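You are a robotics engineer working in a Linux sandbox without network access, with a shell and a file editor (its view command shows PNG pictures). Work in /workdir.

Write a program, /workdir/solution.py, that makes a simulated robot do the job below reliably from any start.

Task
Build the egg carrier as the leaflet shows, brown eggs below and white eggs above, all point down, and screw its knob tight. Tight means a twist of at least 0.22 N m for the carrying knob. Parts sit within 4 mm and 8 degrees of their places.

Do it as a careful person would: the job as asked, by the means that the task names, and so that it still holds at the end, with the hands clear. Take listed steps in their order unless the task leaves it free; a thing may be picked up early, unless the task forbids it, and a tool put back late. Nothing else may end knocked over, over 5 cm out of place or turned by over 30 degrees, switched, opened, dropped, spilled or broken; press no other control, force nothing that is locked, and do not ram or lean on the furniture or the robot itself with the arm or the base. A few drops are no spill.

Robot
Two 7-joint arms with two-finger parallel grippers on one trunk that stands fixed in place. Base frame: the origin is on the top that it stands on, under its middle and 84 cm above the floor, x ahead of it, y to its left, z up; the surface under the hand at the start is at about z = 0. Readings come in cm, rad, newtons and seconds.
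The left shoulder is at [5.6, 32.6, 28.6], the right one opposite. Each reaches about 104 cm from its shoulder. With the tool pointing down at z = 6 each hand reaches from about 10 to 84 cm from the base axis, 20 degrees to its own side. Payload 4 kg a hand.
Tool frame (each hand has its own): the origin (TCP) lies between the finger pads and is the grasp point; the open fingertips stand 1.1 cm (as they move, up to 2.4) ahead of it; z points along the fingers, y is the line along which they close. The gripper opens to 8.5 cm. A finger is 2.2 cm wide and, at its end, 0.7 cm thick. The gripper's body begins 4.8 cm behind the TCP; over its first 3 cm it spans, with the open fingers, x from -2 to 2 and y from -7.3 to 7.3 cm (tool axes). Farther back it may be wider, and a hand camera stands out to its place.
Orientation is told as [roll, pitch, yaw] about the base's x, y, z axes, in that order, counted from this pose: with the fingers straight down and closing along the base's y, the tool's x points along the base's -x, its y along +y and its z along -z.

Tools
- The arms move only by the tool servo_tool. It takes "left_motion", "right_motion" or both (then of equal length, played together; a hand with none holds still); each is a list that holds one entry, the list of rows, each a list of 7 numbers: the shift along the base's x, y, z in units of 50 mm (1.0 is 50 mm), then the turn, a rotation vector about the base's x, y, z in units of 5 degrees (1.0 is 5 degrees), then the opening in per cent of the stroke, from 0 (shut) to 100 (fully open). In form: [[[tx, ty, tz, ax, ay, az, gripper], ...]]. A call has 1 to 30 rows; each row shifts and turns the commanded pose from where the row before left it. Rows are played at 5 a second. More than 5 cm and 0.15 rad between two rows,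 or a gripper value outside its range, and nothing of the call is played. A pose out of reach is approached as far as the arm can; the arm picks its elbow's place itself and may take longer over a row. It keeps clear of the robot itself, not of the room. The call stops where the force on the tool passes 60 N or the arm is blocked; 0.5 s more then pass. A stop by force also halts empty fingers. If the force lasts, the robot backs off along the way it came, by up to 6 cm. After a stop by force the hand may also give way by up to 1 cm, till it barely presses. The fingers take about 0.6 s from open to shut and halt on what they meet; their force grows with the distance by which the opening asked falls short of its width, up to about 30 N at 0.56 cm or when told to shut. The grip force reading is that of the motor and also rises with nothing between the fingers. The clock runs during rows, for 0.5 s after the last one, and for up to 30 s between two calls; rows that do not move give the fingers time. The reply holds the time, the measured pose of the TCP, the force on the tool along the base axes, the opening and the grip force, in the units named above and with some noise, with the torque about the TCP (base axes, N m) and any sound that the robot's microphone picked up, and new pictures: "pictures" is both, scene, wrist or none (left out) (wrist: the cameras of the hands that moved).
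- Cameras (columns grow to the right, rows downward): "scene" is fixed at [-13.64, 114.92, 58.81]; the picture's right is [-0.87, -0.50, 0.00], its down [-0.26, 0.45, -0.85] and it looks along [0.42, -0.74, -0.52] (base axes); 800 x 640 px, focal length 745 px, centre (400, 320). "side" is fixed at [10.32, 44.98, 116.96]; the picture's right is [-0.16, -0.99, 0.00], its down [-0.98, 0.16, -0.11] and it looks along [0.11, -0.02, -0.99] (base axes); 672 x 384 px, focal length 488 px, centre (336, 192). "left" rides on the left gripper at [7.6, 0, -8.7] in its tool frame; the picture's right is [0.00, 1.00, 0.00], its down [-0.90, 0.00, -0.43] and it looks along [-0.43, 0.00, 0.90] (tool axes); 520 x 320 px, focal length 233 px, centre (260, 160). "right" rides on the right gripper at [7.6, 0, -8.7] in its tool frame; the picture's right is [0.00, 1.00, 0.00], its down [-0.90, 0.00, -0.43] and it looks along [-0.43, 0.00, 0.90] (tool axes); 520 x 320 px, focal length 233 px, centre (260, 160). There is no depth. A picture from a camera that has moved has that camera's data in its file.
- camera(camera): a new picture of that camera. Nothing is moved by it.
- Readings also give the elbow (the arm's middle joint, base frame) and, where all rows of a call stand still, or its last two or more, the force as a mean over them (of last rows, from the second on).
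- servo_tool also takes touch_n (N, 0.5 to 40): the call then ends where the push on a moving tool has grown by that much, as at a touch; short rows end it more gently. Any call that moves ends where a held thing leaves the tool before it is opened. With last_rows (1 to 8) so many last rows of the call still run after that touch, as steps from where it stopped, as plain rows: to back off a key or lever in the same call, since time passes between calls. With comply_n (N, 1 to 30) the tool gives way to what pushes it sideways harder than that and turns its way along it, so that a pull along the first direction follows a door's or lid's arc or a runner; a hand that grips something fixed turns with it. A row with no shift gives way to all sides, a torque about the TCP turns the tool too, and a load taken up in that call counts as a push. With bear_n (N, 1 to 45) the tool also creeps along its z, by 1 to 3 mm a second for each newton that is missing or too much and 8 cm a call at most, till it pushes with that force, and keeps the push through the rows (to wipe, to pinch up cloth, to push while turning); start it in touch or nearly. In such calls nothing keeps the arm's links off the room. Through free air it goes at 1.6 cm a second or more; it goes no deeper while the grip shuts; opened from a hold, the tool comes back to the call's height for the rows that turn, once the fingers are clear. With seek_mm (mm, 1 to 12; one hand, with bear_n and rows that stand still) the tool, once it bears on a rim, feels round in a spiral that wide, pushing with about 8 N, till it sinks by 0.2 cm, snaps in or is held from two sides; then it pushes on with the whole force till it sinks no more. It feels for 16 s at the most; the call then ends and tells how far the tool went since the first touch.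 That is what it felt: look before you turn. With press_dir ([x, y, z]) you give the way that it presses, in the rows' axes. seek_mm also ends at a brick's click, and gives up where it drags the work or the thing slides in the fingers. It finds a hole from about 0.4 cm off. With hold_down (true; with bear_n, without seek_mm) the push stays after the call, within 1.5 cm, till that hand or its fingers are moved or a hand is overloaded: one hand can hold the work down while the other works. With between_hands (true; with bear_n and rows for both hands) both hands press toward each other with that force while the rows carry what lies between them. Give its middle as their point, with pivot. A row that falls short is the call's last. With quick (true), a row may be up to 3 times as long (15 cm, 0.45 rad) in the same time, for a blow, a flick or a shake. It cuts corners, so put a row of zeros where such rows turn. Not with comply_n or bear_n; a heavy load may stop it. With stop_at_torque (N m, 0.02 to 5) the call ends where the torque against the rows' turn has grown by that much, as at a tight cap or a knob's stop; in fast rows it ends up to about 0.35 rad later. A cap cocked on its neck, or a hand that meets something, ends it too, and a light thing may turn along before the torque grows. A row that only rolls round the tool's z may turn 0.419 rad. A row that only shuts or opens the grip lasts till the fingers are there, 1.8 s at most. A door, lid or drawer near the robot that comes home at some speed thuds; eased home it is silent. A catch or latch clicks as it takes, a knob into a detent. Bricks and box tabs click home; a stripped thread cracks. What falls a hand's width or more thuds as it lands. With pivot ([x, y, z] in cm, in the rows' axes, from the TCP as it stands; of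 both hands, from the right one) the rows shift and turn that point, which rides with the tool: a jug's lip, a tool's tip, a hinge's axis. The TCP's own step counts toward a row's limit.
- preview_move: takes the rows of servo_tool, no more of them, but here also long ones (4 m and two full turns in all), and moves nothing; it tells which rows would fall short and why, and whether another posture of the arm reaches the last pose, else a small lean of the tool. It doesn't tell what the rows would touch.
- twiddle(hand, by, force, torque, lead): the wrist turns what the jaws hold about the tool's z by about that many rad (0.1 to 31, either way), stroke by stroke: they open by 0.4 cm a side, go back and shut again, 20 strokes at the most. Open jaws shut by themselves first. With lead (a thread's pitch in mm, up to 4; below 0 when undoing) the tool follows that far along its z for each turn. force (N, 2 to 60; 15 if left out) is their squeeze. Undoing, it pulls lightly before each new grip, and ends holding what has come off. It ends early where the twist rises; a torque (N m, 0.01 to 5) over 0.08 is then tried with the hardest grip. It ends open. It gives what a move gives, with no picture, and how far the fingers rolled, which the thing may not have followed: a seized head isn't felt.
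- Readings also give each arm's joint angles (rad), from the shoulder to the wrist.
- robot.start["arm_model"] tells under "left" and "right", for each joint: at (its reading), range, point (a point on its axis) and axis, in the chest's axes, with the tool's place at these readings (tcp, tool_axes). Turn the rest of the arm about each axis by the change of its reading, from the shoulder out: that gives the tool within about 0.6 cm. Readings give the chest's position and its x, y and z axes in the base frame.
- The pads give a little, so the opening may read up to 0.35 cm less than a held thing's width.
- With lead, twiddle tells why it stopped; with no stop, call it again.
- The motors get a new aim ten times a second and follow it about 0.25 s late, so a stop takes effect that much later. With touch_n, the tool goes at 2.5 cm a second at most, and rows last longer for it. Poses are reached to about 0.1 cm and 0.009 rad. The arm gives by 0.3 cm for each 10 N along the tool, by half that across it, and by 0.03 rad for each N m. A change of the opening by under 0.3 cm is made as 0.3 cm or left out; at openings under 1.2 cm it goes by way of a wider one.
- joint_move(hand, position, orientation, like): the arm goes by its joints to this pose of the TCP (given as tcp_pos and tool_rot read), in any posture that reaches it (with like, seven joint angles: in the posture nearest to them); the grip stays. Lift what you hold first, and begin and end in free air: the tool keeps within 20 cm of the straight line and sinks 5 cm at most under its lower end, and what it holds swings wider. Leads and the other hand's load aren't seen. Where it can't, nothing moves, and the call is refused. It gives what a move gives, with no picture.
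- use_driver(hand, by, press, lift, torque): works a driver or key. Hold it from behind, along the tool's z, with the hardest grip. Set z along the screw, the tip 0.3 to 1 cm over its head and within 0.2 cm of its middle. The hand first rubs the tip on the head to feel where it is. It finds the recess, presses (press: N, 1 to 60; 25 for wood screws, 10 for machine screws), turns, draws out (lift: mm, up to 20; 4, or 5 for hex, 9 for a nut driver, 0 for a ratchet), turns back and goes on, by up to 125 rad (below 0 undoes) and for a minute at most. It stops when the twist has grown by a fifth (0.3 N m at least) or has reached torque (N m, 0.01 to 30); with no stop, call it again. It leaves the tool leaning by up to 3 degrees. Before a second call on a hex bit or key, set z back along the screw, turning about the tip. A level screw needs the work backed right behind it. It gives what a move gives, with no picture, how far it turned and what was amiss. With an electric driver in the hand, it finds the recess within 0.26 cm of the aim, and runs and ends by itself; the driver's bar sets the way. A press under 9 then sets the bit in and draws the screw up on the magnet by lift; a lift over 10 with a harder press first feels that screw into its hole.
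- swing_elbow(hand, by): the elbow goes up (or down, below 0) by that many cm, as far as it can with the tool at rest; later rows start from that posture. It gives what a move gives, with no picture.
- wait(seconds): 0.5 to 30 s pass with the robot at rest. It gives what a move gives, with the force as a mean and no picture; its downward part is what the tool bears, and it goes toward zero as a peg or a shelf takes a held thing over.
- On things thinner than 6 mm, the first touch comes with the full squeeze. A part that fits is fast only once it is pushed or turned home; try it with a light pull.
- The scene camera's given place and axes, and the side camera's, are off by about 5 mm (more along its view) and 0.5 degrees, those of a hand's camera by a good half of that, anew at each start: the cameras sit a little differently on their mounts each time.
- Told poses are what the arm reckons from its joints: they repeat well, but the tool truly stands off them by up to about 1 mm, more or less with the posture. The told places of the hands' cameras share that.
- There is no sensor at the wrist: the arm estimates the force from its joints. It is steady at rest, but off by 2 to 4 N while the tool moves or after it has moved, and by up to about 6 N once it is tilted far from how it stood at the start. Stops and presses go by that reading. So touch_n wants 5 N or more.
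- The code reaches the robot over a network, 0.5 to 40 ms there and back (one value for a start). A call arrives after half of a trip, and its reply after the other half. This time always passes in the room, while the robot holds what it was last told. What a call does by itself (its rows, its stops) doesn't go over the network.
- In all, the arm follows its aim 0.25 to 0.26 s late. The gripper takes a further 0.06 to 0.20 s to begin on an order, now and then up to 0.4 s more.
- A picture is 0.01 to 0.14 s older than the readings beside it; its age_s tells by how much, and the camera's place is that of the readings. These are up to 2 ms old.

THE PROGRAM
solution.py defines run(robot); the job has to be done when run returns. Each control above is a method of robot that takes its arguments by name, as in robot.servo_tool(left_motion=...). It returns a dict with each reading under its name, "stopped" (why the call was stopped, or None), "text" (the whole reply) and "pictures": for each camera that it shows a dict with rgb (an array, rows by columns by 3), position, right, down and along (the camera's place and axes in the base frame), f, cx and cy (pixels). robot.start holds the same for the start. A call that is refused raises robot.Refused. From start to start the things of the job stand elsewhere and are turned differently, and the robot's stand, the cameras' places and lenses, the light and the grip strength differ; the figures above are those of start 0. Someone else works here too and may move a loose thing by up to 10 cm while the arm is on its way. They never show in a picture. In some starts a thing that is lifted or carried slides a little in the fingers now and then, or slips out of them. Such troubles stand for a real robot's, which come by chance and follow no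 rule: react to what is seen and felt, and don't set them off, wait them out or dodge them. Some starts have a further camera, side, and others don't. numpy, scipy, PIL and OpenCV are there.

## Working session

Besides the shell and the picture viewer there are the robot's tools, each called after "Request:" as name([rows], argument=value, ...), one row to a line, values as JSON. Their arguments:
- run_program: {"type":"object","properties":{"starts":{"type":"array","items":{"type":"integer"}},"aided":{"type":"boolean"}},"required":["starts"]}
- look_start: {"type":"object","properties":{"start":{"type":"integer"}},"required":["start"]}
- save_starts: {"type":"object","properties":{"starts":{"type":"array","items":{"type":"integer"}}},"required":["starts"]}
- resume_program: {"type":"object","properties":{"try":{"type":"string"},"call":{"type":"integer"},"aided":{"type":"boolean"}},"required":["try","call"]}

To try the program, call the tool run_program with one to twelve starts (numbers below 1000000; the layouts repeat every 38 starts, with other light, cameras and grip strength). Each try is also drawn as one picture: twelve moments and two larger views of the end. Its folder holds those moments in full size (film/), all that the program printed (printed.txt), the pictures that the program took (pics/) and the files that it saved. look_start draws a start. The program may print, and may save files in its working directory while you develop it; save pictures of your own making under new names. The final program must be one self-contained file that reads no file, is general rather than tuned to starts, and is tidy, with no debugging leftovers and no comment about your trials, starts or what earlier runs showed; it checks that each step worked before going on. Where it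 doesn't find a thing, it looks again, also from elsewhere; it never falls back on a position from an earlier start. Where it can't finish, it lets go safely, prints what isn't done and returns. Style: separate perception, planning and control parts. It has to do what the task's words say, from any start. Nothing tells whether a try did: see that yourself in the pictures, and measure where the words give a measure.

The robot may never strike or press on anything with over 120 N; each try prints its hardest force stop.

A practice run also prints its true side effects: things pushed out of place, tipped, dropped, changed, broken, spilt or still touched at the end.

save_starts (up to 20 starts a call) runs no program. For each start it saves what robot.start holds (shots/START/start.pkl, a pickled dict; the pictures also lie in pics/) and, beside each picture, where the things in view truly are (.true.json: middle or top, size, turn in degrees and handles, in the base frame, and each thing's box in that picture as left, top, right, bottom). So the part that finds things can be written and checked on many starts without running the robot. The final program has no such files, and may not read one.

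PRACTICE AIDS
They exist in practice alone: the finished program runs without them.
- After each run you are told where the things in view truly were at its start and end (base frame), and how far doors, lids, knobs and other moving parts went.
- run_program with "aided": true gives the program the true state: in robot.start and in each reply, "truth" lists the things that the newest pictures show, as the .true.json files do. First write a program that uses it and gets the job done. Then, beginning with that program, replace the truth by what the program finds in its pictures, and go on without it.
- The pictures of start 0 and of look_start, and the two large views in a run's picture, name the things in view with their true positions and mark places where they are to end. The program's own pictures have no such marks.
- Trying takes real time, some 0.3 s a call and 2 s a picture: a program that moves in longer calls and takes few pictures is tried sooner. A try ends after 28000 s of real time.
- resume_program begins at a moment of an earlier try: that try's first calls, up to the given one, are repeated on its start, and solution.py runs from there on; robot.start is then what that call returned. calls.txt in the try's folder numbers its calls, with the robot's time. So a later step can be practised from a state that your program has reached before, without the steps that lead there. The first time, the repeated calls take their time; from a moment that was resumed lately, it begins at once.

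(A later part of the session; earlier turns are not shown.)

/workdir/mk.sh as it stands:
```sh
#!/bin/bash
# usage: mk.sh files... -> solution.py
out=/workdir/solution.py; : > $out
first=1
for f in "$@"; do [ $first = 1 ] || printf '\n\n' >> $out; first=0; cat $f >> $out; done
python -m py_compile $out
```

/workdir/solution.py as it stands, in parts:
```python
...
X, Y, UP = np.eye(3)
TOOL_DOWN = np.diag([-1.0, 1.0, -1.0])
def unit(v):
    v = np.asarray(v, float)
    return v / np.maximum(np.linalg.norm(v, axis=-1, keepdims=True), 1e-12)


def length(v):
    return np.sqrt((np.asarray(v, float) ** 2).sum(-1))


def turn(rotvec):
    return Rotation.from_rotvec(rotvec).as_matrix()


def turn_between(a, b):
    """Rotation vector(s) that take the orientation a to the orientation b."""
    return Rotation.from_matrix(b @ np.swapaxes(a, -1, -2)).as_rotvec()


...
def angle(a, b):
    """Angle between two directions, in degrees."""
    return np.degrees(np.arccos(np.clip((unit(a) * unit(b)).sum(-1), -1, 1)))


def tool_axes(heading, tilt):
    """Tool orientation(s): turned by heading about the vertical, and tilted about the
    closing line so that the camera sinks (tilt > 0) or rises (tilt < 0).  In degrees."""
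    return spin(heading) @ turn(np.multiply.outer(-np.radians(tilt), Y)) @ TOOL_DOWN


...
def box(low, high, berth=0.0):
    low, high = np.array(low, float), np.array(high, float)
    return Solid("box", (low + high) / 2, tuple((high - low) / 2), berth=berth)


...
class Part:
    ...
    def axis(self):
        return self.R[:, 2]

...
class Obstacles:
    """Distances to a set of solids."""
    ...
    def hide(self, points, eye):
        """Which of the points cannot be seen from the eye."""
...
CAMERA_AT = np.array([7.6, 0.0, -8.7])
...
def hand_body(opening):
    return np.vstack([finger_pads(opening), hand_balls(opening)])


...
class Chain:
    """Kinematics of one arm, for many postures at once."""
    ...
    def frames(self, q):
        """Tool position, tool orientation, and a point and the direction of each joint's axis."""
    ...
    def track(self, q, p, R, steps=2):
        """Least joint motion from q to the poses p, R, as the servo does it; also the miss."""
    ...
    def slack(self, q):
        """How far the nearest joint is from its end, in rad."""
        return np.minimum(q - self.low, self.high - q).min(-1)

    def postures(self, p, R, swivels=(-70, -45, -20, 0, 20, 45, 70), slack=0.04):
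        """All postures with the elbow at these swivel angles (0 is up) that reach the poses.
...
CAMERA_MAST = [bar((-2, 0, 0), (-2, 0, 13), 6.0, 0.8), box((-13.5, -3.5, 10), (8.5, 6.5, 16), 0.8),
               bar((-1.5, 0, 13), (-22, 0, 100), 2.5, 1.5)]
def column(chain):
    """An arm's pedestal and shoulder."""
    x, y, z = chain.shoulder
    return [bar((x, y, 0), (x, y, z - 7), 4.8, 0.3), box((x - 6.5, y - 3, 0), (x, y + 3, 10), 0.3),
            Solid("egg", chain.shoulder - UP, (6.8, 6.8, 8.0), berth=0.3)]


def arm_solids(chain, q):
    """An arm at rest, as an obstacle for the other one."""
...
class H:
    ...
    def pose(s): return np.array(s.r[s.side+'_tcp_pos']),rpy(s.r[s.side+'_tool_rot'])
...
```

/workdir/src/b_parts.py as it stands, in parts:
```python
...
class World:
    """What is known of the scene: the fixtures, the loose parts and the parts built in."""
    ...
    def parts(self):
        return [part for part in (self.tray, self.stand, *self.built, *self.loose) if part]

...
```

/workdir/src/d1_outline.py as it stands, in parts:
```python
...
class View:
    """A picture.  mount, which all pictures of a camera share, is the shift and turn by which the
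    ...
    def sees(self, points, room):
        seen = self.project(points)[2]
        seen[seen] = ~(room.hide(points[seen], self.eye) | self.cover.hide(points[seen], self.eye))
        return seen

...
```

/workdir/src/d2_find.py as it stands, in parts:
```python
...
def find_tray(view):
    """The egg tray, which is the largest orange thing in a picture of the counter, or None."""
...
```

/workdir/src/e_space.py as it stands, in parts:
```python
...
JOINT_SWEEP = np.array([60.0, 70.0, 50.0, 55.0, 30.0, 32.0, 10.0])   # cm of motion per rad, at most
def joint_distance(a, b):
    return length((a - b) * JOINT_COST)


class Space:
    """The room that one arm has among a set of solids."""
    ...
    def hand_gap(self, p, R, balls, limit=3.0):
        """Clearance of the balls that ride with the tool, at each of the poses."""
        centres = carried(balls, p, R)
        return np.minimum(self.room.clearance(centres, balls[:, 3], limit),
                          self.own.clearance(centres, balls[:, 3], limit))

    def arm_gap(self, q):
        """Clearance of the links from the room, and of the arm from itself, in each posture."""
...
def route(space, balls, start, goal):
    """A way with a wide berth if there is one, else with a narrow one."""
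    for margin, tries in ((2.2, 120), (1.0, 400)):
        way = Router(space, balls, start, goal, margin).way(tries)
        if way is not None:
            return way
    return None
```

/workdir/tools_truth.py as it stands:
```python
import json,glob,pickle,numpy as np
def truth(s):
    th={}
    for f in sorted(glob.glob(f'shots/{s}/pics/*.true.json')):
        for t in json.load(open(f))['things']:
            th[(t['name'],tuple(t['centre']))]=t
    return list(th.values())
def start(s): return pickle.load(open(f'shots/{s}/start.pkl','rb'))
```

```bash
cd /workdir && git init -q 2>/dev/null; mv src/e_space.py src/e1_space.py; cat >> src/e1_space.py <<'E'


def awkwardness(chain, q):
    """A cost for postures near a joint's end or with the upper arm or forearm wound far round."""
    wound = np.maximum(np.abs(q[:, 2]) - 1.5, 0) + np.maximum(np.abs(q[:, 4]) - 1.7, 0)
    return 1.5 * wound + 6 * np.maximum(0.3 - chain.slack(q), 0)


def grid(*values):
    """All combinations of the values, as one flat array for each."""
    return [axis.ravel().astype(float) for axis in np.meshgrid(*values)]


def best_posture(space, now, p, R, costs, balls):
    """The cheapest free posture that reaches one of the poses, counting the way there; or None."""
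    free = np.flatnonzero(space.hand_gap(p, R, balls) > 2.0)
    index, q = space.chain.postures(p[free], R[free], slack=0.12)
    if not len(q):
        return None
    gap = space.arm_gap(q)
    cost = costs[free][index] + joint_distance(q, now) + awkwardness(space.chain, q) + (3 - gap)
    return q[np.argmin(np.where(gap > 1.5, cost, np.inf))] if gap.max() > 1.5 else None


def plan_look(space, now, balls, room, targets, distance, earlier):
    """A posture in which the hand camera shows the targets, from other sides than the earlier views."""
    heading, tilt, far = grid(np.arange(0, 360, 30), (-45, -30, -15, 0, 15, 30, 45), (0.85, 1.0, 1.25))
    R = tool_axes(heading, tilt)
    eyes = targets.mean(0) - distance * far[:, None] * (R @ CAMERA_AXES @ unit([0, -0.15, 1]))
    sight = targets - eyes[:, None]
    x, y, z = np.moveaxis(sight @ R @ CAMERA_AXES, -1, 0)
    worth = np.where((np.abs(x) < z) & (y > -0.58 * z) & (y < np.where(np.abs(x) < 0.2 * z, 0.45, 0.1) * z), 1.0, 0.0)
    worth *= np.minimum(1.25 * distance / length(sight), 1) * np.minimum(-unit(sight)[..., 2] / 0.6, 1)
    novelty = np.full(worth.shape, 1.3)
    for view in earlier:
        apart = angle(sight, targets - view.eye) / 50 + angle(R @ Y, view.axes[:, 0])[:, None] / 450
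        novelty = np.where(view.sees(targets, room), np.minimum(novelty, np.minimum(apart, 1)), novelty)
    for eye, row in zip(eyes, worth):
        row[row > 0] *= ~room.hide(targets[row > 0], eye)
    gain = (worth * novelty).mean(1)
    useful = gain > 0.05
    return best_posture(space, now, (eyes - R @ CAMERA_AT)[useful], R[useful], -9 * gain[useful], balls)
E
cat > src/f_arm.py <<'E'
# =============================================================================
# Control
# =============================================================================

class Arm:
    """One arm: its readings and its moves.  aim is the commanded pose of the tool, and held the
    part in the fingers, in the tool frame."""

    def __init__(self, robot, side):
        self.robot, self.side = robot, side
        self.chain = Chain(robot.start["arm_model"][side], np.array(robot.start["chest position"]))
        self.mount, self.held = np.zeros(6), None
        self._note(robot.start)
        self.aim, self.asked = (self.p, self.R), self.width

    def _note(self, reply):
        side = self.side
        self.q, self.p = np.array(reply[f"{side}_joint angles"]), np.array(reply[f"{side}_tcp_pos"])
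        self.R = Rotation.from_euler("xyz", reply[f"{side}_tool_rot"]).as_matrix() @ TOOL_DOWN
        self.width, self.force = reply[f"{side}_gripper_width"], np.array(reply[f"{side}_force"])
        self.stopped = reply.get("stopped")
        return reply

    def _arrive(self, reply, p, R):
        """Notes a move's reply and tells whether the tool got to the pose."""
        self._note(reply)
        there = not self.stopped and length(self.p - p) < 0.4 and length(turn_between(self.R, R)) < 0.04
        self.aim = (p, R) if there else (self.p, self.R)
        return there

    def body(self):
        """The balls of the hand and of what it holds."""
        balls = hand_body(self.width)
        return balls if self.held is None else np.vstack([balls, self.held.balls()])

    def solids(self):
        return arm_solids(self.chain, self.q)

    def picture(self):
        return self._note(self.robot.camera(camera=self.side))["pictures"][self.side]

    def play(self, poses, **options):
        """Moves the tool through the poses, one a row.  Tells whether it got to the last."""
        for first in range(0, len(poses), 30):
            rows, (p, R) = [], self.aim
            for next_p, next_R in poses[first:first + 30]:
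                step = np.hstack([(next_p - p) / 5, np.degrees(turn_between(R, next_R)) / 5])
                rows.append([*step.tolist(), float(np.clip(100 * self.asked / 8.5, 0, 100))])
                p, R = next_p, next_R
            if not self._arrive(self.robot.servo_tool(**{f"{self.side}_motion": [rows]}, **options), p, R):
                return False
        return True

    def line(self, p, R=None, step=2.0, **options):
        """Moves the tool straight to a pose, by at most step cm a row."""
        start, axes = self.aim
        twist = np.zeros(3) if R is None else turn_between(axes, R)
        rows = int(max(length(p - start) / step, length(twist) / 0.1)) + 1
        return self.play([(start + t * (p - start), turn(t * twist) @ axes)
                          for t in np.arange(1, rows + 1) / rows], **options)

    def shift(self, by, **options):
        return self.line(self.aim[0] + by, **options)

    def fingers(self, opening):
        self.asked = opening
        self.play([self.aim])

    def swing(self, q, halvings=2):
        """Goes to a posture by the joints.  Where the robot refuses that, goes there in parts."""
        (p,), (R,), _, _ = self.chain.frames(q)
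        try:
            reply = self.robot.joint_move(hand=self.side, position=p.tolist(), like=q.tolist(),
                                          orientation=Rotation.from_matrix(R @ TOOL_DOWN).as_euler("xyz").tolist())
        except self.robot.Refused:
            if halvings:
                return self.swing((self.q + q) / 2, halvings - 1) and self.swing(q, halvings - 1)
            way = np.linspace(self.q, q, 3 + int(np.abs(q - self.q) @ JOINT_SWEEP / 3 + np.abs(q - self.q).sum() / 0.12))
            return self.play(list(zip(*self.chain.frames(way[1:])[:2])))
        return self._arrive(reply, p, R)
E
cat > exp/survey.py <<'E'
class Job:
    def __init__(self, robot):
        self.robot = robot
        self.left, self.right = Arm(robot, "left"), Arm(robot, "right")
        self.scene_mount, self.views = np.zeros(6), []

    def space(self, arm, layer):
        other = self.right if arm is self.left else self.left
        low = box(self.world.kitchen.origin + (-35, -70, -5), self.world.kitchen.origin + (45, 33, layer))
        return Space(arm.chain, self.world.solids() + CAMERA_MAST + other.solids() + [low])

    def travel(self, arm, q, layer):
        way = route(self.space(arm, layer), arm.body(), arm.q, q)
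        ok = way is not None and all(arm.swing(stop) for stop in way)
        print('travel', way and len(way), ok, arm.p, arm.q.round(2), arm.stopped)
        return ok

    def look_at(self, targets, distance, layer):
        arm = self.left
        room = Obstacles(self.world.solids() + column(arm.chain) + CAMERA_MAST)
        q = plan_look(self.space(arm, layer), arm.q, arm.body(), room, targets, distance, self.views)
        if q is not None and self.travel(arm, q, layer):
            self.views.append(View(arm.picture(), arm.mount, column(arm.chain), arm.width))
        else: print('no look')

    def go(self):
        view = View(self.robot.start["pictures"]["scene"], self.scene_mount, self.left.solids())
        self.world = World(find_tray(view))
        arm = self.right
        heading, = grid(np.arange(0, 360, 30))
        R = tool_axes(heading, 0 * heading)
        q = best_posture(self.space(arm, 20), arm.q, np.tile(arm.chain.shoulder + (16, -22, 10), (len(R), 1)), R, 0 * heading, arm.body())
        self.travel(arm, q, 20)
        spots = self.world.spots(4.0) + 2 * UP
        along = spots[:, 1] - self.world.tray.p[1]
        for middle in (-4, -26, -50, -72, -72, -50, -26, -4):
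            self.look_at(spots[np.abs(along - middle) < 15], 33, 20)
        self.robot.camera(camera='scene')


def run(robot):
    np.set_printoptions(precision=1, suppress=True)
    Job(robot).go()
E
cat > exp/fake.py <<'E'
import sys,os; sys.path.insert(0,'/workdir'); os.chdir('/workdir')
from tools_truth import start
import importlib, numpy as np, time
from scipy.spatial.transform import Rotation
import solution as S
class Fake:
    class Refused(Exception): pass
    def __init__(s,n):
        s.t=0;s.start=start(n);s.r=dict(s.start,text='',stopped=None);s.ch={k:S.Chain(s.start['arm_model'][k],np.array([0,0,28.6])) for k in ('left','right')}
    def put(s,side,q):
        p,R,_,_=s.ch[side].frames(q);s.r=dict(s.r);s.r[side+'_joint angles']=list(q);s.r[side+'_tcp_pos']=list(p[0]);s.r[side+'_tool_rot']=list(Rotation.from_matrix(R[0]@S.TOOL_DOWN).as_euler('xyz'));return s.r
    def joint_move(s,hand,position,orientation,like):
        s.t+=1+2.3*np.abs(np.array(like)-s.r[hand+'_joint angles']).max();return s.put(hand,np.array(like))
    def servo_tool(s,left_motion=None,right_motion=None,**k):
        for side,m in (('left',left_motion),('right',right_motion)):
            if m:
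                q=np.array([s.r[side+'_joint angles']]);p,R,_,_=s.ch[side].frames(q)
                for r in np.array(m[0]):
                    p=p+r[:3]*5;R=S.turn(np.radians(r[3:6]*5))@R;q,miss=s.ch[side].track(q,p,R)
                s.put(side,q[0])
        return s.r
    def camera(s,camera):
        if camera=='scene': return dict(s.r,pictures=s.start['pictures'])
        p,R,_,_=s.ch[camera].frames(np.array(s.r[camera+'_joint angles']));A=R[0]@S.CAMERA_AXES
        return dict(s.r,pictures={camera:dict(s.start['pictures'][camera],position=p[0]+R[0]@S.CAMERA_AT,right=A[:,0],down=A[:,1],along=A[:,2])})
    def wait(s,**k): return s.r
    def twiddle(s,**k): return s.r
for n in sys.argv[1:]:
    t=time.time();f=Fake(int(n));S.run(f);print('start',n,'cpu',round(time.time()-t,1),'sim',round(f.t))
E
./mk.sh src/*.py exp/survey.py && python exp/fake.py 0 2 3
```

```text
travel 3 True [ 22.  -55.   38.6] [ 0.3 -0.3  1.   1.7  0.2  1.6  2.2] None
travel 2 True [28.4 61.7 25.8] [-2.8 -0.6 -1.4  2.  -0.6  1.1 -0.1] None
travel 1 True [25.4 47.4 33.6] [-2.6 -0.2 -1.4  1.8 -0.3  1.6  2.8] None
travel 2 True [24.5  7.  31.3] [-1.2 -0.6 -1.6  1.6 -0.3  1.6  1.1] None
travel 1 True [23.9 10.  31.1] [-0.9 -0.5 -1.   2.  -0.7  1.5 -1.5] None
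travel 1 True [23.9  1.7 25.2] [-1.1 -0.6 -1.4  2.  -0.8  1.3  1.5] None
travel 2 True [24.5 38.5 27.2] [-0.8  0.   0.   2.1 -0.3  1.4 -0.6] None
travel 1 True [ 8.7 53.4 27.2] [-1.9  0.1  0.   2.  -0.3  1.4 -0.6] None
travel 1 True [18.8 82.3 27.6] [-1.6  0.9 -0.4  0.8 -0.1  1.9 -0.8] None
start 0 cpu 4.1 sim 57
travel 3 True [ 22.  -55.   38.6] [ 0.3 -0.3  1.   1.7  0.2  1.6  2.2] None
travel None False [36.5 28.1 34.1] [-1.7 -0.3 -1.4  1.7 -0.3  1.5 -2.8] None
no look
travel 2 True [26.2 11.6 33.6] [-1.2 -0.5 -1.5  1.6 -0.3  1.6 -1.9] None
travel 1 True [25.3 -5.6 33.7] [-1.1 -0.5 -1.5  1.6 -0.8  1.5  1.2] None
travel 1 True [ 24.7 -11.5  27. ] [-1.2 -0.6 -1.6  1.9 -1.2  1.2 -1.6] None
travel 2 True [ 24.7 -26.9  25.2] [-1.5 -0.8 -2.1  1.2 -0.9  1.3  0.9] None
travel 2 True [14.7 -3.2 31.4] [-0.5 -0.2 -1.7  1.8 -0.1  1.1  2.5] None
travel 3 True [26.2 33.8 27.7] [-1.8  0.3 -1.1  2.1 -0.3  1.4  2.3] None
travel 1 True [29.2 49.4 31.8] [-1.9  0.3 -1.3  1.8  0.1  1.4 -1.1] None
start 2 cpu 4.5 sim 59
travel 2 True [ 22.  -55.   38.6] [ 0.3 -0.3  1.   1.7  0.2  1.6  2.2] None
travel 1 True [28.7 82.7 25.9] [-1.1  0.4  0.   1.5  0.1  1.  -0.6] None
travel 2 True [25.7 52.5 31.3] [-0.5 -0.2  0.   2.   0.2  1.2  2. ] None
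travel 1 True [24.8 52.6 31.3] [-1.   0.1  0.   1.8 -0.1  1.5 -0.6] None
travel 1 True [24.2 22.7 25.2] [-0.8 -0.3 -0.7  2.3 -0.5  1.2  1.9] None
travel 1 True [24.2 20.8 25.5] [-1.  -0.5 -1.   2.1 -0.5  1.3 -1.4] None
travel 2 True [24.8 30.6 23.6] [-1.2 -0.6 -1.4  2.2 -0.   1.1 -1.7] None
travel 1 True [ 9.  74.4 27.2] [-2.1  0.6 -0.6  1.4 -0.1  1.5 -1. ] None
travel 1 True [28.7 82.2 34. ] [-1.6  0.8 -1.1  0.9  0.7  1.7  2.3] None
start 3 cpu 3.2 sim 54
```

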